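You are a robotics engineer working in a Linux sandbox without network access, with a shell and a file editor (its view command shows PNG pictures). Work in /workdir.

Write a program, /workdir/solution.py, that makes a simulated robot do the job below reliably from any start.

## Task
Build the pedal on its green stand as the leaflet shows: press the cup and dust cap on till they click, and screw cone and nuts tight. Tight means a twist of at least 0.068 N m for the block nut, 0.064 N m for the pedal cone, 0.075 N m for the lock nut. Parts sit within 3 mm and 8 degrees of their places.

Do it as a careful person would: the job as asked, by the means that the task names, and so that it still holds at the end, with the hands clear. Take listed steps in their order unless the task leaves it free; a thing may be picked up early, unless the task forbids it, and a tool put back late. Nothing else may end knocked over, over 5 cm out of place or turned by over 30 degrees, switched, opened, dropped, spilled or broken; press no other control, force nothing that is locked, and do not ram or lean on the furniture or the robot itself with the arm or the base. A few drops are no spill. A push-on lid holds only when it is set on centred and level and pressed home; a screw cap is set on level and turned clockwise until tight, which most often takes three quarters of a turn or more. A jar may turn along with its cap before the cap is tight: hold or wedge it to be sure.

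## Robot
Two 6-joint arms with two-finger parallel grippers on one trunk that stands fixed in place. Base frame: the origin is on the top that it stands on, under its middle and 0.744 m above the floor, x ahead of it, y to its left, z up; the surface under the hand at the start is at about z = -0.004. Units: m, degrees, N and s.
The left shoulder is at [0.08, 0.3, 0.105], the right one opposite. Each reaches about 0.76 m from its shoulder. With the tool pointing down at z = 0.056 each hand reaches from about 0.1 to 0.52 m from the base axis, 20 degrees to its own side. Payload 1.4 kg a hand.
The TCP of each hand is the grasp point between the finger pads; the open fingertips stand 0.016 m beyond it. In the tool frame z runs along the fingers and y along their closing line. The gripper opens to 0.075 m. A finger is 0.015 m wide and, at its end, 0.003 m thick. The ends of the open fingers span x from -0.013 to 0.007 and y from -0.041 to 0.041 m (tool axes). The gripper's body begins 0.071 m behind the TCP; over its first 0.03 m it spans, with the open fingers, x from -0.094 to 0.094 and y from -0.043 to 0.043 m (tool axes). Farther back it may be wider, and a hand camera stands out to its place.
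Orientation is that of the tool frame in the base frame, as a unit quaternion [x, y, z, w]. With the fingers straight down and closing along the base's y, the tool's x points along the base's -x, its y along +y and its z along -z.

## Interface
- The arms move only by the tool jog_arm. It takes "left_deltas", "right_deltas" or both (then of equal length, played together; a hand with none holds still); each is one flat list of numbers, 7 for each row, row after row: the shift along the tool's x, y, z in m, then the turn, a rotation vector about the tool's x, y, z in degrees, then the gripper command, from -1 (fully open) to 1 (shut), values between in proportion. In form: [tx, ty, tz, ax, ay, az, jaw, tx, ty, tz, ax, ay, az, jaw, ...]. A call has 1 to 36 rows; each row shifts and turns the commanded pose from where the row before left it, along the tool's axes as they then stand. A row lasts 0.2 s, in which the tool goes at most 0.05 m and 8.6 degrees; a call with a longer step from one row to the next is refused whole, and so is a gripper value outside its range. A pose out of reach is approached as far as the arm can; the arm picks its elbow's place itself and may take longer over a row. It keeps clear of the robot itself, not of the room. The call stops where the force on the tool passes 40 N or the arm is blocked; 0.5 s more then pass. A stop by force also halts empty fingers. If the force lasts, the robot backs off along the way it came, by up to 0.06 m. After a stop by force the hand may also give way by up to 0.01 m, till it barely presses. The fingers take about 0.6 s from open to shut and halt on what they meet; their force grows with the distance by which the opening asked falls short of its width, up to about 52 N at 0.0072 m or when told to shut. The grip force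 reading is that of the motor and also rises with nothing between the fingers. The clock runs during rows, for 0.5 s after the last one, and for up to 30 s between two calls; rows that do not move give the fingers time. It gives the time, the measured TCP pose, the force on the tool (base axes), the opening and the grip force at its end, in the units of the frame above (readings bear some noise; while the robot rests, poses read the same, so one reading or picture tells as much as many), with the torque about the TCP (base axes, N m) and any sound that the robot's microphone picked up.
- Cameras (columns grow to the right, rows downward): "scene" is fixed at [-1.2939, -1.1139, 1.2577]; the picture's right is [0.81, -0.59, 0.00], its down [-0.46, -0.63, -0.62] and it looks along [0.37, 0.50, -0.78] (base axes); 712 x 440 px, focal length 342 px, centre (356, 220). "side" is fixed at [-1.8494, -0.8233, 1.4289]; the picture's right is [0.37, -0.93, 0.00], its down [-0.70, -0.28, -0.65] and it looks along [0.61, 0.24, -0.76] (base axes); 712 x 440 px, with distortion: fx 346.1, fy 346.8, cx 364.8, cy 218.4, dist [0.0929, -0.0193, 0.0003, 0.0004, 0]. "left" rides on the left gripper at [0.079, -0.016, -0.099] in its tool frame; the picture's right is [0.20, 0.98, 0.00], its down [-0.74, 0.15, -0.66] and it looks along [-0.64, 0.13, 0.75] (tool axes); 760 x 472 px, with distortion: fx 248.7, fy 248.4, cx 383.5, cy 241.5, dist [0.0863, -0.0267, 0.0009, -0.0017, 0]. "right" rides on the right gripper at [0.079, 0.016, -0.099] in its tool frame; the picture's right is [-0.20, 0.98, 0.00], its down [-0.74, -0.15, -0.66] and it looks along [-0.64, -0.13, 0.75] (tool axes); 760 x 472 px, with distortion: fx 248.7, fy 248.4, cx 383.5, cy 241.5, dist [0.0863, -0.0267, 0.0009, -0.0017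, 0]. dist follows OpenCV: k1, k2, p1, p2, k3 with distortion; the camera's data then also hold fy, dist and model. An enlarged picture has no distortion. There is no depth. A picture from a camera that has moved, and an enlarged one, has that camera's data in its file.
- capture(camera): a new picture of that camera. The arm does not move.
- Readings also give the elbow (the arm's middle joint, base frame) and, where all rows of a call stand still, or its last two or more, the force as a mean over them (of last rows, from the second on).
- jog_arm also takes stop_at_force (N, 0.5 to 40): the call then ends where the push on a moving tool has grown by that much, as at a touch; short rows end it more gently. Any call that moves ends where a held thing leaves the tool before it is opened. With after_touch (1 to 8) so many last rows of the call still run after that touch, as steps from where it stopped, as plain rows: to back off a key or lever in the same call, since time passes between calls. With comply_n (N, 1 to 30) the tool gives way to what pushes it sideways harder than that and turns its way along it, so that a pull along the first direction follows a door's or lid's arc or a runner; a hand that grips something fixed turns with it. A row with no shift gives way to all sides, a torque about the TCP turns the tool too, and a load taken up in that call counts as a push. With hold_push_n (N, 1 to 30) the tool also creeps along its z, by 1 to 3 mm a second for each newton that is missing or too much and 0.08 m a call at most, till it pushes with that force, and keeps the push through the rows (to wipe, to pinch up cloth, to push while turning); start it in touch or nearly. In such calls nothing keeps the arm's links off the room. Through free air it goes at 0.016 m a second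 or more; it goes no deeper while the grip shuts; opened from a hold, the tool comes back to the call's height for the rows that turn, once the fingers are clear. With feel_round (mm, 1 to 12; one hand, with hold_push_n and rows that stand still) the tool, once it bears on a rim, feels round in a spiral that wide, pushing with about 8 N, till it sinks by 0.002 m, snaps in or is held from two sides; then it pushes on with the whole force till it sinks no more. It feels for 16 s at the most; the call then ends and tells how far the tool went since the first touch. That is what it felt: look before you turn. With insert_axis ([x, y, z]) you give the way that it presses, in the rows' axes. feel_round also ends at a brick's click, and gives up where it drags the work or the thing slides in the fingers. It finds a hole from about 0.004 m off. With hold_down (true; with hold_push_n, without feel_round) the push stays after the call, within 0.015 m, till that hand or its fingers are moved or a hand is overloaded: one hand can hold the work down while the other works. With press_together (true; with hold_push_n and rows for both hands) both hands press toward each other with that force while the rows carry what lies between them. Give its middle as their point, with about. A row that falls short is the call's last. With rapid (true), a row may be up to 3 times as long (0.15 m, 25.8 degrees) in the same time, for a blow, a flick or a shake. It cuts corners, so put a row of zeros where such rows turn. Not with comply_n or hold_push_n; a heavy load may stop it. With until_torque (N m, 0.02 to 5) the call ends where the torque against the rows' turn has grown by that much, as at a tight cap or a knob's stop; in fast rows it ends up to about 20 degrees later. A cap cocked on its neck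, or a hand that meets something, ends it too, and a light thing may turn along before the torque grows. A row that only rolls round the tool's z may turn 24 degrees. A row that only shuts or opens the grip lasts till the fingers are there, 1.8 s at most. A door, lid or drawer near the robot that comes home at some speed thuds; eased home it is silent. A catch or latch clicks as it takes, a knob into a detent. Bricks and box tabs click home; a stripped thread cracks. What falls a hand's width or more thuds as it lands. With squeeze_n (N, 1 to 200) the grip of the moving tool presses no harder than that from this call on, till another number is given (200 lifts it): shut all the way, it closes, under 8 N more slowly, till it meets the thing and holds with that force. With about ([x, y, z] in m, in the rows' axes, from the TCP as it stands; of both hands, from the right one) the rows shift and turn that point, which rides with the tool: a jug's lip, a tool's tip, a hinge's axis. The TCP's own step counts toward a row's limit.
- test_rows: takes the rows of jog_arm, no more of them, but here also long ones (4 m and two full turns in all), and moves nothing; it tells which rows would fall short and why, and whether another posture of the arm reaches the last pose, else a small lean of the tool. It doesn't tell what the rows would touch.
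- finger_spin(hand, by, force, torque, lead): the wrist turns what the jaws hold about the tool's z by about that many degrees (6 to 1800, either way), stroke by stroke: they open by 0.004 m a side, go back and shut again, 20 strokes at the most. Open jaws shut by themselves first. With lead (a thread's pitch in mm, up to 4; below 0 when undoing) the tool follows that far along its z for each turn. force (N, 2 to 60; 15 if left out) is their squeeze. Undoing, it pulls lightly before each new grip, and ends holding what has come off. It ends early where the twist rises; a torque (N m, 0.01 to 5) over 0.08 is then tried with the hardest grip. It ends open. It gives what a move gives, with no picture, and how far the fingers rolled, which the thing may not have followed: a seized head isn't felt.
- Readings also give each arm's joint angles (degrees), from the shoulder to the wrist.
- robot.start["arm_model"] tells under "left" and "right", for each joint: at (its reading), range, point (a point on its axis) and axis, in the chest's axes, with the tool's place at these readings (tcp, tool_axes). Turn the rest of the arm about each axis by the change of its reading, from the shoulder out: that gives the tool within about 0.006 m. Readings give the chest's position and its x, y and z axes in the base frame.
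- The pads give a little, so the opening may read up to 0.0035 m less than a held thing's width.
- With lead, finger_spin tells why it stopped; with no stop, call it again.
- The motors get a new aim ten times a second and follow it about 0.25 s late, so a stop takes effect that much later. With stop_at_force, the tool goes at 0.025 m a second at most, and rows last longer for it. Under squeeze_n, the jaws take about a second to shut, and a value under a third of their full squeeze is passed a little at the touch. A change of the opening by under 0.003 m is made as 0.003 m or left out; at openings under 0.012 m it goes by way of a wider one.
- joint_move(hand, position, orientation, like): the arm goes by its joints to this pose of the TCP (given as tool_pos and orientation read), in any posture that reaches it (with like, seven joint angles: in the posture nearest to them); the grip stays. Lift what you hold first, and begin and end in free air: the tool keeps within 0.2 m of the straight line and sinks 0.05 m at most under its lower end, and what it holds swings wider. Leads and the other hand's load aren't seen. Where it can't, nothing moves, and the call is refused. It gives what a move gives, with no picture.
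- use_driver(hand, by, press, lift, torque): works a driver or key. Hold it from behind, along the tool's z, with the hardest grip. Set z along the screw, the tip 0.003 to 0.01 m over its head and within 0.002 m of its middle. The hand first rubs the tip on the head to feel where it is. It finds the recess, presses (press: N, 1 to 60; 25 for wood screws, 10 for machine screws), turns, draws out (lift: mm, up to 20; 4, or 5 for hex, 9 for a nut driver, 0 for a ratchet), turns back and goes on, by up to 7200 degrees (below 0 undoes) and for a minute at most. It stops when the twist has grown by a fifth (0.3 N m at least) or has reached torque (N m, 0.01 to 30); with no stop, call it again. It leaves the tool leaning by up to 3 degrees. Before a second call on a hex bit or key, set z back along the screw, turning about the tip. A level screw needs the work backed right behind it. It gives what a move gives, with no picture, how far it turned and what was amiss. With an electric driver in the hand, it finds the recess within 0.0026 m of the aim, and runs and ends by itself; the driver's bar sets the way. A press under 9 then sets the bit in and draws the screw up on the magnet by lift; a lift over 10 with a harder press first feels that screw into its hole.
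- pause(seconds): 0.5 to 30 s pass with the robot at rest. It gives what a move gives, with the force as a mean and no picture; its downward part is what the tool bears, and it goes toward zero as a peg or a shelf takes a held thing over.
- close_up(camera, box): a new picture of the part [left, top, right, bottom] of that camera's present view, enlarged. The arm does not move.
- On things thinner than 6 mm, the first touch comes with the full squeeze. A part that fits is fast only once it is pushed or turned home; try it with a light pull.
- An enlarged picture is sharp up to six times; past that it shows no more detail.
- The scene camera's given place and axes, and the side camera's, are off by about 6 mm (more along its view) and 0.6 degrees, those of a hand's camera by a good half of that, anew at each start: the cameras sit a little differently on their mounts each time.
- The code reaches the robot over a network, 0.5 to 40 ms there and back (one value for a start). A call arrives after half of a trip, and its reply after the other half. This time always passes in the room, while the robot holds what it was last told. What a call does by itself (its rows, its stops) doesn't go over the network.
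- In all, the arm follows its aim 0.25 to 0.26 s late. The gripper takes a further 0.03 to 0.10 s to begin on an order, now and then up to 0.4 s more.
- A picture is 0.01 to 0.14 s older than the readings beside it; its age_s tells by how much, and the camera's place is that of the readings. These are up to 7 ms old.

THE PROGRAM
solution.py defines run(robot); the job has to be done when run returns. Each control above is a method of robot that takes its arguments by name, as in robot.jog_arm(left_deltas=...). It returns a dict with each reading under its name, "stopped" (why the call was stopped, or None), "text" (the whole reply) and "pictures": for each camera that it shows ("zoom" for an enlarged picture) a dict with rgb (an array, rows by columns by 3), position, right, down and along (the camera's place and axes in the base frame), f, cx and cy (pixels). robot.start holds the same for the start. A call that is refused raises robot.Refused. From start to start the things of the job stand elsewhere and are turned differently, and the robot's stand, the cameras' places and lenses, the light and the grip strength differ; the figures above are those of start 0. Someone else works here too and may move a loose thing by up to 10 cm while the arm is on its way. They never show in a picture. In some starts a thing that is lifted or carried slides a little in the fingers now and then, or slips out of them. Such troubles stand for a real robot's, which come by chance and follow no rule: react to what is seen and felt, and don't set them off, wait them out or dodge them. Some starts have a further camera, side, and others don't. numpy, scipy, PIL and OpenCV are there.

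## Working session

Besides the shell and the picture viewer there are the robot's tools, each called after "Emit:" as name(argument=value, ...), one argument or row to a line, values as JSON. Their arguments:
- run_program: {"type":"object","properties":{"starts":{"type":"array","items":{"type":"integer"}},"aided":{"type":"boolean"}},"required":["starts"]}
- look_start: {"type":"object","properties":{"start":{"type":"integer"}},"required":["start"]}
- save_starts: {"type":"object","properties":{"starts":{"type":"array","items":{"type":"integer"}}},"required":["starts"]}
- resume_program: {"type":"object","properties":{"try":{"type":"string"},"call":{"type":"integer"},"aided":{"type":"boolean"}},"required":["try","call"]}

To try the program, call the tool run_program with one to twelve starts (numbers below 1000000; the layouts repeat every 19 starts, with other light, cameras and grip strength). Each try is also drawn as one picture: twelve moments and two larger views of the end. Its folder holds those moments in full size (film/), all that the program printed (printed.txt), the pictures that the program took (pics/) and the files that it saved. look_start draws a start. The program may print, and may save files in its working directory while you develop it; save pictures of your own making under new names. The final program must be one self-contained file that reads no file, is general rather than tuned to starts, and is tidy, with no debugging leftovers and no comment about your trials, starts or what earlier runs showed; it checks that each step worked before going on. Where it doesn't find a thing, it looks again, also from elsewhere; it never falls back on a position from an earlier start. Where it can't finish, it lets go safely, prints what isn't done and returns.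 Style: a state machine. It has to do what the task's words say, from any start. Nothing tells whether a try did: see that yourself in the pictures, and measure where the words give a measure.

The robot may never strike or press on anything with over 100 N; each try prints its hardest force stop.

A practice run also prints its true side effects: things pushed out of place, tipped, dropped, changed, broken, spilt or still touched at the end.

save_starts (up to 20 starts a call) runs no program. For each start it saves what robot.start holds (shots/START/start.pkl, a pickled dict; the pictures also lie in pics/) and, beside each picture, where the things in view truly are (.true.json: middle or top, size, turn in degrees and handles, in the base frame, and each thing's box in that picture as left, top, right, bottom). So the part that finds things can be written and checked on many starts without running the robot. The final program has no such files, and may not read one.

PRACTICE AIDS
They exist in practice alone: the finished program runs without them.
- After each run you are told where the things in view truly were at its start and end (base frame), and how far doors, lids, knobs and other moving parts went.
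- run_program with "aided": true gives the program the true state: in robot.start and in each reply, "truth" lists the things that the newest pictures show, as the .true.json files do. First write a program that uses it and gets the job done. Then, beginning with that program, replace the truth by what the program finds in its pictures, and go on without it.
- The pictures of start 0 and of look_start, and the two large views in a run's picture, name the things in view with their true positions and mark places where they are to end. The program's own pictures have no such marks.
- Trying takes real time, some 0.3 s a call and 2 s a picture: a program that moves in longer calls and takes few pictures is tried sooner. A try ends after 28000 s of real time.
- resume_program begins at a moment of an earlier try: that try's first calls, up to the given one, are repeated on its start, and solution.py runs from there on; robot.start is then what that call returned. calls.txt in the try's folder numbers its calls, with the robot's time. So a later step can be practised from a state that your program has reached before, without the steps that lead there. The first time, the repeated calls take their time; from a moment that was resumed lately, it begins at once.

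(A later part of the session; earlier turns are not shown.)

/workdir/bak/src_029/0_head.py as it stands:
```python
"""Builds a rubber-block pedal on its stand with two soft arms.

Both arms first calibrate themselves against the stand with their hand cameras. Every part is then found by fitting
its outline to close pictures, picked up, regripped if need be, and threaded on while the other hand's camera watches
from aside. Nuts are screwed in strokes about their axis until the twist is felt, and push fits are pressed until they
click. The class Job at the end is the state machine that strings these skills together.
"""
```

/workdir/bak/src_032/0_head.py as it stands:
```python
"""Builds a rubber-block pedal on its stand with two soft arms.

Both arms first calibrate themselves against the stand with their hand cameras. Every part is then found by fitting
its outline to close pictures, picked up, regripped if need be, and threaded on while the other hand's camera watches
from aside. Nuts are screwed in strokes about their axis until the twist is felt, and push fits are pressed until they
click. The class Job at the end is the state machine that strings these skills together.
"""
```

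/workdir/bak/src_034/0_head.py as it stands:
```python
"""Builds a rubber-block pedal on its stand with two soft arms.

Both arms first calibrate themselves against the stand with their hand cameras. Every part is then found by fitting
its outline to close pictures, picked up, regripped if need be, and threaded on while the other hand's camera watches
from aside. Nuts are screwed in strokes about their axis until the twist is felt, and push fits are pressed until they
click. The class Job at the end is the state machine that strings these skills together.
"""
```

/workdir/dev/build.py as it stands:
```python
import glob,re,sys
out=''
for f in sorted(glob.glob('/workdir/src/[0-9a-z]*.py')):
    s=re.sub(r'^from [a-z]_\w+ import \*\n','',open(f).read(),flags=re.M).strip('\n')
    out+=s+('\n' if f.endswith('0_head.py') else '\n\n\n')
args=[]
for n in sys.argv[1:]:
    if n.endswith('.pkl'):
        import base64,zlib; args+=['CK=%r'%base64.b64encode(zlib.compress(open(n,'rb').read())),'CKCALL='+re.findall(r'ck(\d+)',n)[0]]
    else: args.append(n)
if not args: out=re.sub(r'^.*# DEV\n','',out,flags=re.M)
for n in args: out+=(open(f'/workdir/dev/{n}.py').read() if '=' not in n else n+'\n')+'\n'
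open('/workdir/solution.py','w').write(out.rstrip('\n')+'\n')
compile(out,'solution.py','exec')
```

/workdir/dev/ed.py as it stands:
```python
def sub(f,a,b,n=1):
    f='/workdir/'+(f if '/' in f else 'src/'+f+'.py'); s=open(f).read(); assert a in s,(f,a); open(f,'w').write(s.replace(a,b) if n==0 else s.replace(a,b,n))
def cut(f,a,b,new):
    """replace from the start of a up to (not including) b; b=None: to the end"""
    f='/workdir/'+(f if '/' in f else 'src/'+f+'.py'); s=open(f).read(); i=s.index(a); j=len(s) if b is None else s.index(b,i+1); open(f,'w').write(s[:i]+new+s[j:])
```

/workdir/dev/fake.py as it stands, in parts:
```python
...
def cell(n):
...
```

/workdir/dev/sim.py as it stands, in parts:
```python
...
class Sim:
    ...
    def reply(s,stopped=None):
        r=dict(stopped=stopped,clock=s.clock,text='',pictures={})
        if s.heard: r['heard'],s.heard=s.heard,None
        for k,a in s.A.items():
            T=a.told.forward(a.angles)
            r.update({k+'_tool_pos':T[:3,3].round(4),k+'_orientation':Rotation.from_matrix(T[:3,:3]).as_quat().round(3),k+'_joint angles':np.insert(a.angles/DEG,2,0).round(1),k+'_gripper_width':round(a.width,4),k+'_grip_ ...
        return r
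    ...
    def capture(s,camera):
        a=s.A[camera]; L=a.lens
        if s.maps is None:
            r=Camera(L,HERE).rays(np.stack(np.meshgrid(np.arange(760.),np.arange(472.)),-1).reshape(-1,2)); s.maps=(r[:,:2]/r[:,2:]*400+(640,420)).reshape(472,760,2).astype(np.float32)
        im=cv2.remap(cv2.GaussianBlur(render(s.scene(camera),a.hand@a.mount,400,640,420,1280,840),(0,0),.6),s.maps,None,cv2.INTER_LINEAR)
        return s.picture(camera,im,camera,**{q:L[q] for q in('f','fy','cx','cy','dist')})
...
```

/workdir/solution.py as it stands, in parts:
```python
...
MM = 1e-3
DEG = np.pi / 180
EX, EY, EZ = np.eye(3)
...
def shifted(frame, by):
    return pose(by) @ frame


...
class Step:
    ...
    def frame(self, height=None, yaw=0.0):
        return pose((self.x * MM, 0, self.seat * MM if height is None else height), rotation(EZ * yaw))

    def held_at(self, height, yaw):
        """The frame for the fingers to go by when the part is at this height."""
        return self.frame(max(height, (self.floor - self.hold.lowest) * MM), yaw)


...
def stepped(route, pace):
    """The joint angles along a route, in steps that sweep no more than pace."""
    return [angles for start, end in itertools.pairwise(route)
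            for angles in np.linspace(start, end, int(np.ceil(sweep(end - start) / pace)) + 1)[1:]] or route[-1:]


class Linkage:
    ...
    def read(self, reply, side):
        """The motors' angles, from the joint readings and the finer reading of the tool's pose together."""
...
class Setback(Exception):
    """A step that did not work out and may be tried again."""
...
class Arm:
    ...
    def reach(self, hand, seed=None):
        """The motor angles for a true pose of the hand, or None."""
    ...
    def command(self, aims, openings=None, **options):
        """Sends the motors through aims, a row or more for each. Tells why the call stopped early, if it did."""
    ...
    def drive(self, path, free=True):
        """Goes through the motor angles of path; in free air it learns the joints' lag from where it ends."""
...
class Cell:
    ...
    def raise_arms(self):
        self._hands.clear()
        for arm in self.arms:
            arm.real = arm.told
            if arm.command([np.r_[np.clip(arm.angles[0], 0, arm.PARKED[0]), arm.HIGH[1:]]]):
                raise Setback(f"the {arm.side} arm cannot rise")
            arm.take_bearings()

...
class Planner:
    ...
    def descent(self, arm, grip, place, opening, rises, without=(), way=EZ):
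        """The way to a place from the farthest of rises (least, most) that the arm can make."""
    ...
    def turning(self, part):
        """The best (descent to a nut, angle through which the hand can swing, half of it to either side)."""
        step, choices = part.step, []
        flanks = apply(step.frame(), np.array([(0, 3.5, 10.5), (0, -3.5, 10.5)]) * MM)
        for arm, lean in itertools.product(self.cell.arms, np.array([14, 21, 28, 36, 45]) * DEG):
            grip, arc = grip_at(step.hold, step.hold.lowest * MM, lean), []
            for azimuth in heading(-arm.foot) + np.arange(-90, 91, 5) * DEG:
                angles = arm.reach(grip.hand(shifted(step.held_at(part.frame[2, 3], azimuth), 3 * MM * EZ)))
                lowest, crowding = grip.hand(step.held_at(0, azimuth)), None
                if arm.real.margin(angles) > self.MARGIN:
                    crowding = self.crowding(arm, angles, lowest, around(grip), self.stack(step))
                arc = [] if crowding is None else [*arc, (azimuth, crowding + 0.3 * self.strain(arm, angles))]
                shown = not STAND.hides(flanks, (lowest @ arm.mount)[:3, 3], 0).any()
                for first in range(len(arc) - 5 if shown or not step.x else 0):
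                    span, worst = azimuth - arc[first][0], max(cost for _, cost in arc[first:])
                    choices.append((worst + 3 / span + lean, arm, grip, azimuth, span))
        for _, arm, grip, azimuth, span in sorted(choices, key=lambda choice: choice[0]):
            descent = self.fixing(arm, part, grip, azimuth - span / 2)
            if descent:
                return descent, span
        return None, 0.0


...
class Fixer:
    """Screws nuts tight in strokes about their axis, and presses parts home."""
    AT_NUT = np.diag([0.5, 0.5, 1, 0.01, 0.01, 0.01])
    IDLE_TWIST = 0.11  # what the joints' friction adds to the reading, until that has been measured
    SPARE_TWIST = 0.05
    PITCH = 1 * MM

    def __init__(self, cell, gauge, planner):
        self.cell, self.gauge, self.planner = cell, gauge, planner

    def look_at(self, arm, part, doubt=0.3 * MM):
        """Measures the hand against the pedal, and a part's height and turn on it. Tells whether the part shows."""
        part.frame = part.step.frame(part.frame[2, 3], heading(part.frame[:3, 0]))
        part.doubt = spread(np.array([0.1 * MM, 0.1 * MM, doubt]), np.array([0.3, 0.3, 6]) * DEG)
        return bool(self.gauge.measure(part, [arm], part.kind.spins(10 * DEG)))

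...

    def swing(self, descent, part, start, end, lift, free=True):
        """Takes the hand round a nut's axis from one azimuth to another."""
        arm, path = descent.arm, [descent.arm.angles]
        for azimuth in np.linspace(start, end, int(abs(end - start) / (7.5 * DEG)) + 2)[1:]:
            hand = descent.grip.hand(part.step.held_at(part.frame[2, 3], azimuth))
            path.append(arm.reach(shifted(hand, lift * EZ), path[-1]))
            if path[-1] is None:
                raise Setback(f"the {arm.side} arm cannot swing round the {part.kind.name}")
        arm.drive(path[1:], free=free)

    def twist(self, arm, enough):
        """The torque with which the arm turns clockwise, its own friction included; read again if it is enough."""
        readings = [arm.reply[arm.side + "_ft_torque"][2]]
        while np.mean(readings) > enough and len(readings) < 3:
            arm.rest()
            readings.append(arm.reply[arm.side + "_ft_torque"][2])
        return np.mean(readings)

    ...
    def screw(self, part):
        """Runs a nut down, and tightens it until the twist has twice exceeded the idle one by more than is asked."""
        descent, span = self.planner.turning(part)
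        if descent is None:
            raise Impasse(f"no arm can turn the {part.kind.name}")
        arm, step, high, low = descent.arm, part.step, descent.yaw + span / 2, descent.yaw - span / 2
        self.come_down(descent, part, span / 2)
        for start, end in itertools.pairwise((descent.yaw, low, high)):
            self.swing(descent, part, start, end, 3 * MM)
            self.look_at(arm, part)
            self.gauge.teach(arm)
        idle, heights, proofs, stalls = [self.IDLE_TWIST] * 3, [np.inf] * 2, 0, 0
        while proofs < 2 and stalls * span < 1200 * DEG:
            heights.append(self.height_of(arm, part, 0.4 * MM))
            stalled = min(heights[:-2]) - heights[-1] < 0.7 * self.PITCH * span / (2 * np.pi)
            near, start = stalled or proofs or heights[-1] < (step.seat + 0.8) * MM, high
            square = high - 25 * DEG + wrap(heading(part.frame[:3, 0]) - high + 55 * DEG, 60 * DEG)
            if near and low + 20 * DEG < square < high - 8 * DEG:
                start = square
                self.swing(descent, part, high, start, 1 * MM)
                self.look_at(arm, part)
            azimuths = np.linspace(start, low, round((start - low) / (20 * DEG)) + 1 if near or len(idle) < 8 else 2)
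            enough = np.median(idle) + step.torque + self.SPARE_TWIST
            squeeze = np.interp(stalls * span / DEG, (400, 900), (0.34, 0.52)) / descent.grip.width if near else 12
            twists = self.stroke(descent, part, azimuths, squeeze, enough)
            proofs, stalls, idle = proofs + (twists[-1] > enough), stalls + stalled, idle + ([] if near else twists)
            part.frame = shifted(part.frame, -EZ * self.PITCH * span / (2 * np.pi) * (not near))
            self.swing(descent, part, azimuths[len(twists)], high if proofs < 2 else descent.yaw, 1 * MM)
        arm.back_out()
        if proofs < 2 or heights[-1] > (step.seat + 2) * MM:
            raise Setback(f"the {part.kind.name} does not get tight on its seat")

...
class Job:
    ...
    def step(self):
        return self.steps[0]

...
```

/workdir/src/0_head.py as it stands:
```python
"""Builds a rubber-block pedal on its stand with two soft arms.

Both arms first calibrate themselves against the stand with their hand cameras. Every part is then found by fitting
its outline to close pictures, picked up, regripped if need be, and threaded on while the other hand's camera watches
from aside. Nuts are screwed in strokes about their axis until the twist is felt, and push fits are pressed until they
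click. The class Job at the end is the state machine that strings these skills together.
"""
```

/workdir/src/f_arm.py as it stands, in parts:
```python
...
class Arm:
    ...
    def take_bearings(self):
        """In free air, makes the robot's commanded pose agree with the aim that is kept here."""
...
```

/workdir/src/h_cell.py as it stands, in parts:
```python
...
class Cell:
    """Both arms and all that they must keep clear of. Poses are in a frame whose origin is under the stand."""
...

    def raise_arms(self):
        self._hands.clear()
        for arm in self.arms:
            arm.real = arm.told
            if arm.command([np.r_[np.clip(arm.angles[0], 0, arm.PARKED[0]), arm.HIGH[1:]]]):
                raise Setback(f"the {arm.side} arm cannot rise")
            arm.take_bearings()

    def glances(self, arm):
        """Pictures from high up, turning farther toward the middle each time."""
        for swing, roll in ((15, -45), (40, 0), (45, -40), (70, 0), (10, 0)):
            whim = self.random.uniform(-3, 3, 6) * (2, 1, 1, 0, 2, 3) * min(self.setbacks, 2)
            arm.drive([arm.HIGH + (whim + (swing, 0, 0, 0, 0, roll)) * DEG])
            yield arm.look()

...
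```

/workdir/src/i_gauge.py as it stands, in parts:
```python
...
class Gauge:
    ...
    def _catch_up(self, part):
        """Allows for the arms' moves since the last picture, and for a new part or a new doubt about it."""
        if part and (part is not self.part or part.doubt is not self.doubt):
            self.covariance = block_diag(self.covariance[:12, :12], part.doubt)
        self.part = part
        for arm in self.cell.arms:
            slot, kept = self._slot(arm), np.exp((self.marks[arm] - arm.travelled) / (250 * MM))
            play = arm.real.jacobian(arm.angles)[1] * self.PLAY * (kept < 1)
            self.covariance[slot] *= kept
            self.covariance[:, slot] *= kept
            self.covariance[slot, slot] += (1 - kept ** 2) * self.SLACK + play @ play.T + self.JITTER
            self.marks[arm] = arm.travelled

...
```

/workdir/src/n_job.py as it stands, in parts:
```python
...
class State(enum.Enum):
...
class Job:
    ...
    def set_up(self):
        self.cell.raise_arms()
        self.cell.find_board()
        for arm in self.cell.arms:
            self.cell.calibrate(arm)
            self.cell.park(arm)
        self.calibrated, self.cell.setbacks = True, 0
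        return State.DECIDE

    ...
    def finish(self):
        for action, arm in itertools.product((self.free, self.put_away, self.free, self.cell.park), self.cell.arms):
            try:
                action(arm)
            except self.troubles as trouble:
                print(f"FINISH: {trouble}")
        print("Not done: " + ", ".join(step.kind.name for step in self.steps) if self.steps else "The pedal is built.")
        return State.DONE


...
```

```bash
cd /workdir/dev; cat > /tmp/e.py <<'E'
from ed import *
sub('h_cell','''        self._hands.clear()
        for arm in self.arms:
            arm.real = arm.told
            if arm.command([np.r_[np.clip(arm.angles[0], 0, arm.PARKED[0]), arm.HIGH[1:]]]):''','''        """Puts both arms up, slowly, since nothing around them has been seen yet."""
        self._hands.clear()
        for arm in self.arms:
            arm.real, high = arm.told, np.r_[np.clip(arm.angles[0], 0, arm.PARKED[0]), arm.HIGH[1:]]
            if arm.command(stepped([arm.aim, high], 10 * MM)):''')
sub('j_plan','(0, 3.5, 10.5), (0, -3.5, 10.5)','(0, 3.5, 5), (0, -3.5, 5)')
sub('l_fix','(0.34, 0.52)','(0.42, 0.52)')
cut('l_fix','    def swing(self','    def twist(','''    def swing(self, descent, part, start, end, lift, free=True):
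        """Takes the hand round a nut's axis from one azimuth to another; free fingers keep higher on their way."""
        arm, path = descent.arm, [descent.arm.angles]
        azimuths = np.linspace(start, end, int(abs(end - start) / (7.5 * DEG)) + 2)
        stations = itertools.product(azimuths, [self.OVERPASS]) if free else itertools.product(azimuths[1:-1], [lift])
        for azimuth, rise in (*stations, (end, lift)):
            hand = descent.grip.hand(part.step.held_at(part.frame[2, 3], azimuth))
            path.append(arm.reach(shifted(hand, rise * EZ), path[-1]))
            if path[-1] is None:
                raise Setback(f"the {arm.side} arm cannot swing round the {part.kind.name}")
        arm.drive(path[1:], free=free)

''')
sub('l_fix','''    PITCH = 1 * MM
''','''    PITCH = 1 * MM
    OVERPASS = 3 * MM
''')
sub('l_fix','self.swing(descent, part, start, end, 3 * MM)','self.swing(descent, part, start, end, self.OVERPASS)')
E
PYTHONPATH=.:$PYTHONPATH python3 /tmp/e.py; cd ..; python3 dev/build.py; awk '{ if (length($0) > 120) print NR": "$0 }' solution.py; cat dev/short.py; sed -n 1,200p dev/rec.py | cut -c1-220 | head -70
```

```text
def tweak(job,robot):
    job.steps=[s for s in STEPS if s.kind not in (CONE,LOCK_NUT)]
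    object.__setattr__(STEPS[9],'seat',145)
    parity=int(abs(robot.start['left_tool_pos'][0])*1e4)%2
    screw,twist,press,check,nxt=Fixer.screw,Fixer.twist,Fixer.press,Job.check,Job.next_step
    N=[0]
    stroke=Fixer.stroke
    def stroke2(self,*a):
        N[0]+=1; t=stroke(self,*a)
        if N[0]>1: t[-1]=9
        return t
    def screw2(self,part):
        if N[0]: return
        try: screw(self,part)
        except Setback as e:
            if 'get tight' not in str(e): raise
    def press2(self,part):
        if part.kind is CAP:
            side=(parity+self.cell.setbacks)%2; note('cap press side' if side else 'cap press top')
            object.__setattr__(part.step,'hold',Band(26,ALL_ROUND,8,None) if side else Band(0,ALL_ROUND,27,None))
        press(self,part)
    def check2(self): return State.NEXT_STEP if self.part.kind is WASHER else check(self)
    def next2(self):
        keep=self.part.frame; r=nxt(self)
        if self.part.kind is NUT: self.part.frame=keep
        return r
    Fixer.stroke,Fixer.screw,Fixer.press,Job.check,Job.next_step=stroke2,screw2,press2,check2,next2
    Job.PATIENCE=6
import pickle,time,os,traceback
np.set_printoptions(precision=2,suppress=True,linewidth=170)
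JOB=[None]; COUNT=[0]
class Stop(BaseException): pass
def _wrap():
    look=Arm.look
    def logged(self,points=None,*a,**k):
        v=look(self,points,*a,**k); c=JOB[0].cell; v.n=self.robot.pics-1
        e=dict(n=v.n,side=self.side,frame=v.frame,hand=self.hand,width=self.width,angles=self.angles,clock=self.reply['clock'],pic=dict(f=v.focal[0],fy=v.focal[1],cx=v.centre[0]+.5,cy=v.centre[1]+.5,dist=v.dist),truth=se
        with open('views.pkl','ab') as f: pickle.dump(e,f)
        return v
    Arm.look=logged
_wrap()
class Spy:
    def __init__(s,robot): s.r=robot; s.start=robot.start; s.Refused=robot.Refused; s.truth=robot.start.get('truth'); s.calls=s.pics=0; s.clock=0; s.t0=time.time()
    def __getattr__(s,n):
        def call(**k):
            if time.time()-s.t0>globals().get('WALL_LIMIT',9000) or s.clock>globals().get('SIM_LIMIT',1e9): raise Stop
            r=getattr(s.r,n)(**k); s.calls+=1; s.pics+=n in('capture','close_up'); s.clock=r.get('clock',s.clock)
            if r.get('pictures'): s.truth=r.get('truth')
            odd={k:v for k,v in r.items() if k in('heard','stopped') and v}
            if odd: trace('  !!',s.calls,n,odd)
            return r
        return call
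def note(*a): r=JOB[0].cell.arms[0].robot; trace('[%d %.0fs %.0fw %.0fc p%d]'%(r.calls,r.clock,time.time()-r.t0,time.process_time(),r.pics),*a)
def watch(job,state,trouble=None):
    if trouble is not None:
        note('SETBACK',state.name,repr(trouble))
        if not isinstance(trouble,Setback): trace(traceback.format_exc())
    else:
        if state is State.DECIDE: checkpoint(job)
        note('==',state.name,job.steps[0].kind.name if job.steps else '')
class _P(pickle.Pickler):
    def persistent_id(s,o):
        if isinstance(o,Spy): return 'robot'
        if isinstance(o,Step): return 'STEPS[%d]'%STEPS.index(o)
        if isinstance(o,Band): return repr(o)
        if isinstance(o,State): return 'State.'+o.name
        if isinstance(o,(Shape,Kind)):
            for k,v in globals().items():
                if v is o and k.isupper(): return k
        if isinstance(o,type) and globals().get(o.__name__) is o and o.__module__==Arm.__module__: return o.__name__
def checkpoint(job):
    c=job.cell; keep=c._hands,c.postures,job.planner.postures; c._hands={}; c.postures=job.planner.postures=None
    for a in c.arms: a.reply={k:v for k,v in a.reply.items() if k not in('pictures','truth')}; a.lens={**a.lens,'rgb':np.zeros((472,760,0))}
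    with open('ck%d.pkl'%c.arms[0].robot.calls,'wb') as f: _P(f).dump(job)
    c._hands,c.postures,job.planner.postures=keep
def unpack(data,robot):
    import io
    class U(pickle.Unpickler):
        def persistent_load(s,k): return robot if k=='robot' else eval(k)
    job=U(io.BytesIO(data)).load(); r=np.random.default_rng(0)
    job.cell.postures=r.uniform(*Cell.POSTURE_RANGE,(12000,6))*DEG; job.planner.postures=r.uniform(*Planner.MEETING_RANGE,(15000,6))*DEG
    for a in job.cell.arms: a.__dict__.setdefault('remainder',np.zeros(6))
    job.planner.__dict__.setdefault('daring',False); job.handler.gauge.__dict__.setdefault('firm',False)
    return job
def tweak(job,robot): pass
def run(robot):
    import base64,zlib
    robot=Spy(robot)
    if 'CK' in globals(): job=unpack(zlib.decompress(base64.b64decode(CK)),robot); job.first=State.DECIDE; robot.calls=CKCALL
    else: job=Job(robot)
    JOB[0]=job; job.troubles=Exception; tweak(job,robot)
    try: job.run()
    except Stop: note('TIME UP'); print('dev limit at',job.steps[0].kind.name)
    note('END')
```

Emit:
run_program(
  starts=[226],
  aided=true,
)

```text
start 226: the program ran to its end; ended at 234 s after 95 calls; force stops 2, the hardest at 113 N; side effects: rp cup on the floor; roadster pedal leaflet is still touched; picture: runs/037_start226/film.png
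truly, at the start (base frame, m): chrome barrel middle [0.575, 0.046, 0.049], turned -172.0 degrees; tread block middle [0.62, 0.052, 0.022], turned -153.0 degrees; tread block middle [0.77, 0.112, 0.036], turned 168.0 degrees; end plate middle [0.578, 0.169, 0.009], turned -141.0 degrees; block nut middle [0.679, 0.144, 0.013], turned -137.0 degrees; block nut middle [0.651, 0.273, -0.001], turned 113.0 degrees; pedal cup middle [0.404, -0.073, 0.003], turned -54.0 degrees; leaflet middle [0.387, -0.215, 0.14], turned -139.0 degrees; rubber-block footpedal board middle [0.456, 0.064, 0.009], turned -169.0 degrees; pedal stand middle [0.465, 0.045, 0.09], turned -172.0 degrees
truly, at the end (base frame, m): chrome barrel middle [0.574, 0.048, 0.049], turned -173.0 degrees; tread block middle [0.619, 0.054, 0.022], turned -154.0 degrees; tread block middle [0.77, 0.112, 0.036], turned 168.0 degrees; end plate middle [0.578, 0.171, 0.009], turned -141.0 degrees; ball cage middle [0.285, 0.014, 0.01], turned -114.0 degrees; copper washer middle [0.318, 0.135, 0.009], turned -109.0 degrees; block nut middle [0.651, 0.273, -0.001], turned 113.0 degrees; pedal cone middle [0.236, 0.002, 0.012], turned 177.0 degrees; lock nut middle [0.281, 0.077, 0.017], turned -173.0 degrees; dust cap middle [0.184, 0.077, 0.021], turned 7.0 degrees; leaflet middle [0.261, -0.193, 0.283], turned -84.0 degrees; pedal stand middle [0.456, 0.094, 0.09], turned -179.0 degrees; rubber-block footpedal board middle [0.455, 0.068, 0.009], turned -170.0 degrees
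SET_UP: the right arm cannot rise
SET_UP: the left arm cannot rise
SET_UP: the leaflet is not found
SET_UP: the leaflet is not found
SET_UP: the leaflet is not found
SET_UP: the leaflet is not found
SET_UP: the leaflet is not found
SET_UP: the leaflet is not found
SET_UP: the leaflet is not found
SET_UP: the leaflet is not found
SET_UP: the leaflet is not found
SET_UP: the leaflet is not found
SET_UP: the leaflet is not found
SET_UP: the leaflet is not found
FINISH: the right arm has fallen short
Not done: barrel, tread block, tread block, end plate, block nut, block nut, cup, ball cage, cone, washer, lock nut, dust cap
```

```bash
cd /workdir; head -12 runs/037_start226/calls.txt; ls runs/037_start226/film; python3 - <<'E'
import cv2,glob,numpy as np
fs=sorted(glob.glob('/workdir/runs/037_start226/film/*'))[:3]
cv2.imwrite('/workdir/pics/m.png',np.hstack([cv2.resize(cv2.imread(f)[30:290,50:310],None,fx=2,fy=2,interpolation=cv2.INTER_CUBIC) for f in fs]))
E
```

```text
1 8.0 s jog_arm
2 15.8 s jog_arm
3 21.1 s jog_arm
4 21.8 s joint_move
5 24.0 s jog_arm
6 24.6 s jog_arm
7 25.8 s jog_arm
8 26.5 s joint_move
9 34.3 s jog_arm
10 42.0 s jog_arm
11 46.7 s jog_arm
12 47.5 s joint_move
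00_0s.png
01_16s.png
02_34s.png
03_47s.png
04_70s.png
05_86s.png
06_107s.png
07_124s.png
08_153s.png
09_183s.png
10_222s.png
11_234s.png
```

View /workdir/pics/m.png

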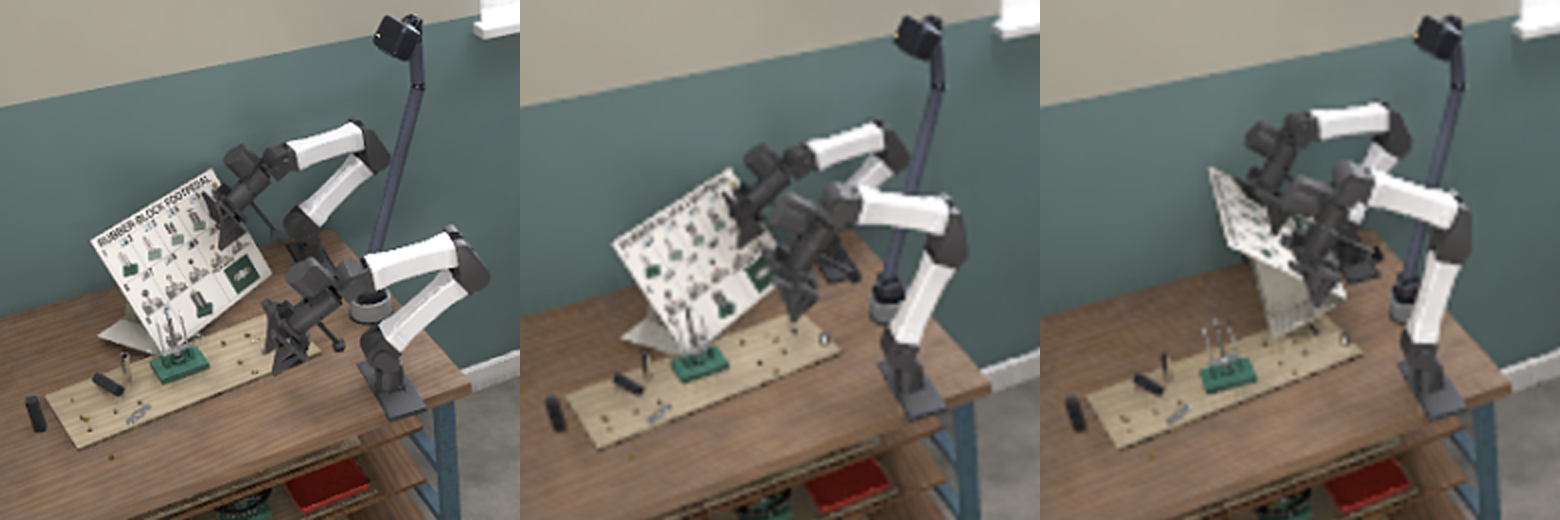

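```bash
cd /workdir/dev; cat > /tmp/e.py <<'E'
from ed import *
cut('h_cell','    def raise_arms(self)','    def glances(','''    def raise_arm(self, arm):
        """Puts an arm up, slowly, since nothing around it has been seen yet. Tells whether it came up freely."""
        self._hands.clear()
        arm.real, high = arm.told, np.r_[np.clip(arm.angles[0], 0, arm.PARKED[0]), arm.HIGH[1:]]
        if arm.command(stepped([arm.aim, high], 10 * MM)):
            return False
        arm.take_bearings()
        return True

''')
sub('n_job','''        self.cell.raise_arms()
''','''        for arm in self.cell.arms:
            if not self.cell.raise_arm(arm):
                print(f"The {arm.side} arm is caught on something.")
                return State.FINISH
''')
sub('n_job','''        for action, arm in itertools.product((self.free, self.put_away, self.free, self.cell.park), self.cell.arms):''','''        actions = (self.free, self.put_away, self.free, self.cell.park) if self.calibrated else ()
        for action, arm in itertools.product(actions, self.cell.arms):''')
E
PYTHONPATH=.:$PYTHONPATH python3 /tmp/e.py; cat > pr1.py <<'E'
def run(robot):
    c=Cell(robot); a=c.arms[1]
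    def show(t): print(t,a.reply['clock'],np.round(a.reply['right_tool_pos'],3).tolist(),a.reply['right_wrist_force'],a.reply['right_ft_torque'],a.width,a.reply['right_grip_force'],a.reply['stopped'],a.reply.get('heard'))
    show('start')
    for w in (60,45,30,15,4):
        a.command([a.aim]*5,np.linspace(a.opening,w*MM,6)[1:]); show('w%d'%w)
    robot.capture(camera='right'); robot.capture(camera='scene')
    high=np.r_[np.clip(a.angles[0], 0, a.PARKED[0]), a.HIGH[1:]]; P=stepped([a.aim,high],10*MM)
    for i in range(0,len(P),8):
        s=a.command(P[i:i+8]); show('up')
        if s: break
    robot.capture(camera='scene')
E
cd ..; python3 dev/build.py pr1
```

```text
(no output)
```

Emit:
run_program(
  starts=[226,55],
  aided=true,
)

```text
start 226: the program ran to its end; ended at 12 s after 9 calls; force stops 5, the hardest at 646 N; side effects: rp base on the floor; rp cup on the floor; roadster pedal leaflet is still touched; picture: runs/038_start226/film.png
truly, at the start (base frame, m): chrome barrel middle [0.575, 0.046, 0.049], turned -172.0 degrees; tread block middle [0.62, 0.052, 0.022], turned -153.0 degrees; tread block middle [0.77, 0.112, 0.036], turned 168.0 degrees; end plate middle [0.578, 0.169, 0.009], turned -141.0 degrees; block nut middle [0.679, 0.144, 0.013], turned -137.0 degrees; block nut middle [0.651, 0.273, -0.001], turned 113.0 degrees; pedal cup middle [0.404, -0.073, 0.003], turned -54.0 degrees; leaflet middle [0.387, -0.215, 0.14], turned -139.0 degrees; rubber-block footpedal board middle [0.456, 0.064, 0.009], turned -169.0 degrees; pedal stand middle [0.465, 0.045, 0.09], turned -172.0 degrees
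truly, at the end (base frame, m): chrome barrel middle [0.564, 0.058, 0.048], turned -177.0 degrees; tread block middle [0.6, 0.056, 0.02], turned -157.0 degrees; tread block middle [0.77, 0.112, 0.036], turned 168.0 degrees; end plate middle [0.576, 0.179, 0.009], turned -144.0 degrees; block nut middle [0.678, 0.149, 0.013], turned -143.0 degrees; block nut middle [0.651, 0.273, -0.001], turned 113.0 degrees; dust cap middle [0.178, 0.107, 0.021], turned 6.0 degrees; leaflet middle [0.356, -0.182, 0.164], turned -100.0 degrees; rubber-block footpedal board middle [0.445, 0.099, 0.009], turned -175.0 degrees
start 0.0 [0.291, -0.25, 0.141] [1.1, 0.1, 0.6] [-0.1, 0.36, 0.0] 0.0749 0.1 None None
w60 1.7 [0.29, -0.251, 0.139] [0.0, -1.2, -0.4] [0.13, -0.06, -0.07] 0.0601 0.4 None None
w45 2.4 [0.298, -0.242, 0.182] [3.2, -0.6, -14.8] [-0.06, -2.48, -0.37] 0.0769 51.6 stopped in row 2 (right hand): the force on the tool passed its limit at 646 N (the readings are from after the stop); the commanded pose is now the measured one None
w30 3.5 [0.288, -0.247, 0.155] [-3.0, -25.8, 18.0] [4.15, 6.83, 2.48] 0.0865 51.0 stopped in row 1 (right hand): the force on the tool passed its limit at 40 N (the readings are from after the stop); the commanded pose is now the measured one thud, thud, thud
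w15 6.7 [0.322, -0.241, 0.185] [-5.2, -26.4, 34.0] [1.14, 9.68, 1.94] 0.102 50.1 stopped in row 1 (right hand): the force on the tool passed its limit at 50 N (the readings are from after the stop); the commanded pose is now the measured one None
w4 8.2 [0.328, -0.24, 0.198] [13.7, 3.0, -14.4] [-2.75, -13.44, -2.39] 0.1066 50.6 stopped in row 1 (right hand): the force on the tool passed its limit at 40 N (the readings are from after the stop); the commanded pose is now the measured one None
up 10.4 [0.347, -0.231, 0.206] [27.3, -7.6, -6.1] [0.29, -0.34, -0.47] 0.1112 50.6 stopped in row 2 (right hand): the force on the tool passed its limit at 65 N (the readings are from after the stop); the commanded pose is now the measured one None

start 55: the program ran to its end; ended at 130 s after 9 calls; force stops 1, the hardest at 96 N; side effects: roadster pedal leaflet is still touched; picture: runs/038_start55/film.png
truly, at the start (base frame, m): chrome barrel middle [0.577, 0.06, 0.051], turned 168.0 degrees; tread block middle [0.613, 0.079, 0.022], turned -177.0 degrees; tread block middle [0.77, 0.112, 0.038], turned 168.0 degrees; end plate middle [0.589, 0.152, 0.02], turned -166.0 degrees; copper washer middle [0.338, 0.083, 0.02], turned -170.0 degrees; block nut middle [0.682, 0.15, 0.019], turned -179.0 degrees; block nut middle [0.67, 0.198, 0.019], turned -166.0 degrees; pedal cup middle [0.432, -0.06, 0.007], turned -68.0 degrees; leaflet middle [0.344, -0.197, 0.245], turned -112.0 degrees; rubber-block footpedal board middle [0.455, 0.071, 0.011], turned -166.0 degrees; pedal stand middle [0.465, 0.039, 0.092], turned -170.0 degrees
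truly, at the end (base frame, m): chrome barrel middle [0.577, 0.06, 0.051], turned 168.0 degrees; tread block middle [0.613, 0.079, 0.022], turned -177.0 degrees; tread block middle [0.77, 0.112, 0.038], turned 168.0 degrees; end plate middle [0.589, 0.152, 0.02], turned -166.0 degrees; copper washer middle [0.338, 0.083, 0.02], turned -170.0 degrees; block nut middle [0.682, 0.15, 0.019], turned -179.0 degrees; block nut middle [0.67, 0.198, 0.019], turned -166.0 degrees; pedal cup middle [0.432, -0.06, 0.007], turned -68.0 degrees; leaflet middle [0.303, -0.185, 0.239], turned -92.0 degrees; rubber-block footpedal board middle [0.455, 0.071, 0.011], turned -166.0 degrees; pedal stand middle [0.465, 0.039, 0.092], turned -170.0 degrees
start 0.0 [0.312, -0.25, 0.24] [-1.0, 4.9, -0.3] [-1.05, -0.28, -0.68] 0.0846 53.6 None None
w60 25.6 [0.302, -0.221, 0.24] [-6.1, 13.9, -1.0] [-1.98, -0.73, -1.06] 0.1433 50.1 None None
w45 51.1 [0.301, -0.22, 0.24] [-5.1, 13.5, -1.5] [-2.0, -0.67, -0.9] 0.1447 50.1 None None
w30 76.6 [0.3, -0.219, 0.24] [-4.8, 13.5, -1.4] [-2.04, -0.52, -0.79] 0.1458 50.3 None None
w15 102.1 [0.3, -0.218, 0.24] [-3.7, 12.5, -1.3] [-2.04, -0.48, -0.62] 0.1469 50.4 None None
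w4 127.6 [0.3, -0.218, 0.241] [-4.4, 14.4, -0.1] [-2.03, -0.42, -0.54] 0.1472 50.1 None None
up 130.3 [0.292, -0.217, 0.234] [-0.9, 3.5, 0.8] [-0.12, -0.1, -0.04] 0.148 49.9 stopped in row 8 (right hand): the force on the tool passed its limit at 96 N (the readings are from after the stop); the commanded pose is now the measured one None
```

```bash
cd /workdir && python3 dev/build.py && wc -l solution.py && awk 'length>120' solution.py | wc -l && python3 -c "import ast;ast.parse(open('solution.py').read())" && diff solution.py bak/solution_036.py; ls bak runs | tail -40
```

```text
2884 solution.py
0
1428,1429c1428
<     def raise_arm(self, arm):
<         """Puts an arm up, slowly, since nothing around it has been seen yet. Tells whether it came up freely."""
---
>     def raise_arms(self):
1431,1435c1430,1434
<         arm.real, high = arm.told, np.r_[np.clip(arm.angles[0], 0, arm.PARKED[0]), arm.HIGH[1:]]
<         if arm.command(stepped([arm.aim, high], 10 * MM)):
<             return False
<         arm.take_bearings()
<         return True
---
>         for arm in self.arms:
>             arm.real = arm.told
>             if arm.command([np.r_[np.clip(arm.angles[0], 0, arm.PARKED[0]), arm.HIGH[1:]]]):
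>                 raise Setback(f"the {arm.side} arm cannot rise")
>             arm.take_bearings()
2042c2041
<         flanks = apply(step.frame(), np.array([(0, 3.5, 5), (0, -3.5, 5)]) * MM)
---
>         flanks = apply(step.frame(), np.array([(0, 3.5, 10.5), (0, -3.5, 10.5)]) * MM)
2345d2343
<     OVERPASS = 3 * MM
2378c2376
<         """Takes the hand round a nut's axis from one azimuth to another; free fingers keep higher on their way."""
---
>         """Takes the hand round a nut's axis from one azimuth to another."""
2380,2382c2378
<         azimuths = np.linspace(start, end, int(abs(end - start) / (7.5 * DEG)) + 2)
<         stations = itertools.product(azimuths, [self.OVERPASS]) if free else itertools.product(azimuths[1:-1], [lift])
<         for azimuth, rise in (*stations, (end, lift)):
---
>         for azimuth in np.linspace(start, end, int(abs(end - start) / (7.5 * DEG)) + 2)[1:]:
2384c2380
<             path.append(arm.reach(shifted(hand, rise * EZ), path[-1]))
---
>             path.append(arm.reach(shifted(hand, lift * EZ), path[-1]))
2436c2432
<             self.swing(descent, part, start, end, self.OVERPASS)
---
>             self.swing(descent, part, start, end, 3 * MM)
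2451c2447
<             squeeze = np.interp(stalls * span / DEG, (400, 900), (0.42, 0.52)) / descent.grip.width if near else 12
---
>             squeeze = np.interp(stalls * span / DEG, (400, 900), (0.34, 0.52)) / descent.grip.width if near else 12
2747,2750c2743
<         for arm in self.cell.arms:
<             if not self.cell.raise_arm(arm):
<                 print(f"The {arm.side} arm is caught on something.")
<                 return State.FINISH
---
>         self.cell.raise_arms()
2873,2874c2866
<         actions = (self.free, self.put_away, self.free, self.cell.park) if self.calibrated else ()
<         for action, arm in itertools.product(actions, self.cell.arms):
---
>         for action, arm in itertools.product((self.free, self.put_away, self.free, self.cell.park), self.cell.arms):
031_start204
033_start205
033_start206
033_start208
033_start209
033_start210
033_start211
033_start212
033_start213
033_start214
033_start215
033_start216
033_start217
036_start219
036_start220
036_start221
036_start223
036_start224
036_start226
036_start227
036_start228
036_start229
036_start230
036_start232
036_start233
037_start226
038_start226
038_start55
sim11
sim14
sim15
sim18
sim2
sim204
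sim209
sim217
sim5
sim6
sim66
sim8
```

Emit:
save_starts(
  starts=[236,237,238,239,240,241,242,243,244,245,246,247],
)

```text
shots/236: start.pkl, pics/000_scene.true.json, pics/000_right.true.json, pics/000_left.true.json, pics/000_side.true.json
shots/237: start.pkl, pics/000_scene.true.json, pics/000_right.true.json, pics/000_left.true.json, pics/000_side.true.json
shots/238: start.pkl, pics/000_scene.true.json, pics/000_right.true.json, pics/000_left.true.json, pics/000_side.true.json
shots/239: start.pkl, pics/000_scene.true.json, pics/000_right.true.json, pics/000_left.true.json, pics/000_side.true.json
shots/240: start.pkl, pics/000_scene.true.json, pics/000_right.true.json, pics/000_left.true.json, pics/000_side.true.json
start 241: the simulator could not run this start; take another
shots/242: start.pkl, pics/000_scene.true.json, pics/000_right.true.json, pics/000_left.true.json, pics/000_side.true.json
shots/243: start.pkl, pics/000_scene.true.json, pics/000_right.true.json, pics/000_left.true.json, pics/000_side.true.json
start 244: the simulator could not run this start; take another
shots/245: start.pkl, pics/000_scene.true.json, pics/000_right.true.json, pics/000_left.true.json, pics/000_side.true.json
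shots/246: start.pkl, pics/000_scene.true.json, pics/000_right.true.json, pics/000_left.true.json, pics/000_side.true.json
shots/247: start.pkl, pics/000_scene.true.json, pics/000_right.true.json, pics/000_left.true.json, pics/000_side.true.json
```

```bash
cd /workdir && sed -n 2335,2480p solution.py
```

```text
# ---------------------------------------------------------------- screwing and pressing

class Fixer:
    """Screws nuts tight in strokes about their axis, and presses parts home."""
    AT_NUT = np.diag([0.5, 0.5, 1, 0.01, 0.01, 0.01])
    IDLE_TWIST = 0.11  # what the joints' friction adds to the reading, until that has been measured
    SPARE_TWIST = 0.05
    PITCH = 1 * MM
    OVERPASS = 3 * MM

    def __init__(self, cell, gauge, planner):
        self.cell, self.gauge, self.planner = cell, gauge, planner

    def look_at(self, arm, part, doubt=0.3 * MM):
        """Measures the hand against the pedal, and a part's height and turn on it. Tells whether the part shows."""
        part.frame = part.step.frame(part.frame[2, 3], heading(part.frame[:3, 0]))
        part.doubt = spread(np.array([0.1 * MM, 0.1 * MM, doubt]), np.array([0.3, 0.3, 6]) * DEG)
        return bool(self.gauge.measure(part, [arm], part.kind.spins(10 * DEG)))

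    def height_of(self, arm, part, doubt):
        for size in (1, 3):
            if self.look_at(arm, part, size * doubt):
                return part.frame[2, 3]
            self.gauge.loosen(arm, 1)
        raise Setback(f"the {part.kind.name} does not show on the pedal")

    def come_down(self, descent, part, swing=0.0):
        """Brings the open fingers down to just over a part on the pedal."""
        arm, hand = descent.arm, descent.hand
        self.cell.make_room(descent, swing)
        arm.set_opening(descent.opening + 6 * MM)
        self.cell.enter(descent)
        for rise in (arm.hand[2, 3] - hand[2, 3] - 4 * MM, 8 * MM):
            self.look_at(arm, part)
            arm.glide(shifted(hand, rise * EZ), 6 * MM)
            arm.settle(shifted(hand, rise * EZ), apply(hand, PAD), AT_PART, 1.5 * MM)
        self.look_at(arm, part)
        self.gauge.teach(arm)
        arm.set_opening(descent.opening)

    def swing(self, descent, part, start, end, lift, free=True):
        """Takes the hand round a nut's axis from one azimuth to another; free fingers keep higher on their way."""
        arm, path = descent.arm, [descent.arm.angles]
        azimuths = np.linspace(start, end, int(abs(end - start) / (7.5 * DEG)) + 2)
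        stations = itertools.product(azimuths, [self.OVERPASS]) if free else itertools.product(azimuths[1:-1], [lift])
        for azimuth, rise in (*stations, (end, lift)):
            hand = descent.grip.hand(part.step.held_at(part.frame[2, 3], azimuth))
            path.append(arm.reach(shifted(hand, rise * EZ), path[-1]))
            if path[-1] is None:
                raise Setback(f"the {arm.side} arm cannot swing round the {part.kind.name}")
        arm.drive(path[1:], free=free)

    def twist(self, arm, enough):
        """The torque with which the arm turns clockwise, its own friction included; read again if it is enough."""
        readings = [arm.reply[arm.side + "_ft_torque"][2]]
        while np.mean(readings) > enough and len(readings) < 3:
            arm.rest()
            readings.append(arm.reply[arm.side + "_ft_torque"][2])
        return np.mean(readings)

    def seize(self, descent, part, azimuth, squeeze):
        """Closes the fingers on a nut, higher up if they meet the wider thing under it. Gives how much higher."""
        arm = descent.arm
        for lift in np.array([0, 1, 2]) * MM:
            hand = shifted(descent.grip.hand(part.step.held_at(part.frame[2, 3], azimuth)), lift * EZ)
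            arm.settle(hand, apply(hand, PAD), self.AT_NUT, 0.9 * MM, 3)
            arm.set_opening(0, squeeze_n=squeeze)
            if self.spans(descent):
                return lift
            if arm.width < descent.grip.width:
                break
            arm.let_go(descent.opening)
            arm.glide(shifted(hand, 1.5 * MM * EZ))
            self.look_at(arm, part)
        raise Setback(f"the fingers are not on the {part.kind.name}")

    def spans(self, descent):
        """Whether the shut fingers stand as wide as the nut is, across its flats or its corners."""
        return 0.8 < descent.arm.width / descent.grip.width < 1.16

    def stroke(self, descent, part, azimuths, squeeze, enough):
        """Grips the nut and turns it through the azimuths until the twist is enough. Gives the twist at each stop."""
        arm, lift, twists = descent.arm, self.seize(descent, part, azimuths[0], squeeze), []
        for start, end in itertools.pairwise(azimuths):
            self.swing(descent, part, start, end, lift - 0.5 * MM, free=False)
            twists.append(self.twist(arm, enough))
            if twists[-1] > enough or not self.spans(descent):
                break
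        arm.let_go(descent.opening)
        return twists

    def screw(self, part):
        """Runs a nut down, and tightens it until the twist has twice exceeded the idle one by more than is asked."""
        descent, span = self.planner.turning(part)
        if descent is None:
            raise Impasse(f"no arm can turn the {part.kind.name}")
        arm, step, high, low = descent.arm, part.step, descent.yaw + span / 2, descent.yaw - span / 2
        self.come_down(descent, part, span / 2)
        for start, end in itertools.pairwise((descent.yaw, low, high)):
            self.swing(descent, part, start, end, self.OVERPASS)
            self.look_at(arm, part)
            self.gauge.teach(arm)
        idle, heights, proofs, stalls = [self.IDLE_TWIST] * 3, [np.inf] * 2, 0, 0
        while proofs < 2 and stalls * span < 1200 * DEG:
            heights.append(self.height_of(arm, part, 0.4 * MM))
            stalled = min(heights[:-2]) - heights[-1] < 0.7 * self.PITCH * span / (2 * np.pi)
            near, start = stalled or proofs or heights[-1] < (step.seat + 0.8) * MM, high
            square = high - 25 * DEG + wrap(heading(part.frame[:3, 0]) - high + 55 * DEG, 60 * DEG)
            if near and low + 20 * DEG < square < high - 8 * DEG:
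                start = square
                self.swing(descent, part, high, start, 1 * MM)
                self.look_at(arm, part)
            azimuths = np.linspace(start, low, round((start - low) / (20 * DEG)) + 1 if near or len(idle) < 8 else 2)
            enough = np.median(idle) + step.torque + self.SPARE_TWIST
            squeeze = np.interp(stalls * span / DEG, (400, 900), (0.42, 0.52)) / descent.grip.width if near else 12
            twists = self.stroke(descent, part, azimuths, squeeze, enough)
            proofs, stalls, idle = proofs + (twists[-1] > enough), stalls + stalled, idle + ([] if near else twists)
            part.frame = shifted(part.frame, -EZ * self.PITCH * span / (2 * np.pi) * (not near))
            self.swing(descent, part, azimuths[len(twists)], high if proofs < 2 else descent.yaw, 1 * MM)
        arm.back_out()
        if proofs < 2 or heights[-1] > (step.seat + 2) * MM:
            raise Setback(f"the {part.kind.name} does not get tight on its seat")

    def press(self, part):
        """Pushes a part straight down, harder and harder, until it clicks."""
        descent = self.planner.pressing(part)
        if descent is None:
            raise Impasse(f"no arm can press the {part.kind.name}")
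        arm = descent.arm
        self.come_down(descent, part)
        for attempt, rise in enumerate(np.array([2, 0, 1, 2]) * MM):
            hand = descent.grip.hand(part.step.frame(part.frame[2, 3] + rise, descent.yaw))
            arm.settle(hand, apply(hand, PAD), AT_PART, 0.7 * MM)
            self.gauge.measure(part, [arm])
            if attempt:
                arm.set_opening(0, squeeze_n=30)
                if abs(arm.width - descent.grip.width + 1.5 * MM) < 2 * MM:
                    break
                arm.let_go(descent.opening)
        else:
            raise Setback(f"the fingers are not on the {part.kind.name}")
        angles, (hand, jacobian) = arm.angles, arm.real.jacobian(arm.angles)
        tip = apply(hand, TIP_CORNERS[1])
        give = -(lever(tip - hand[:3, 3]) @ jacobian)[2] / arm.STIFFNESS
```

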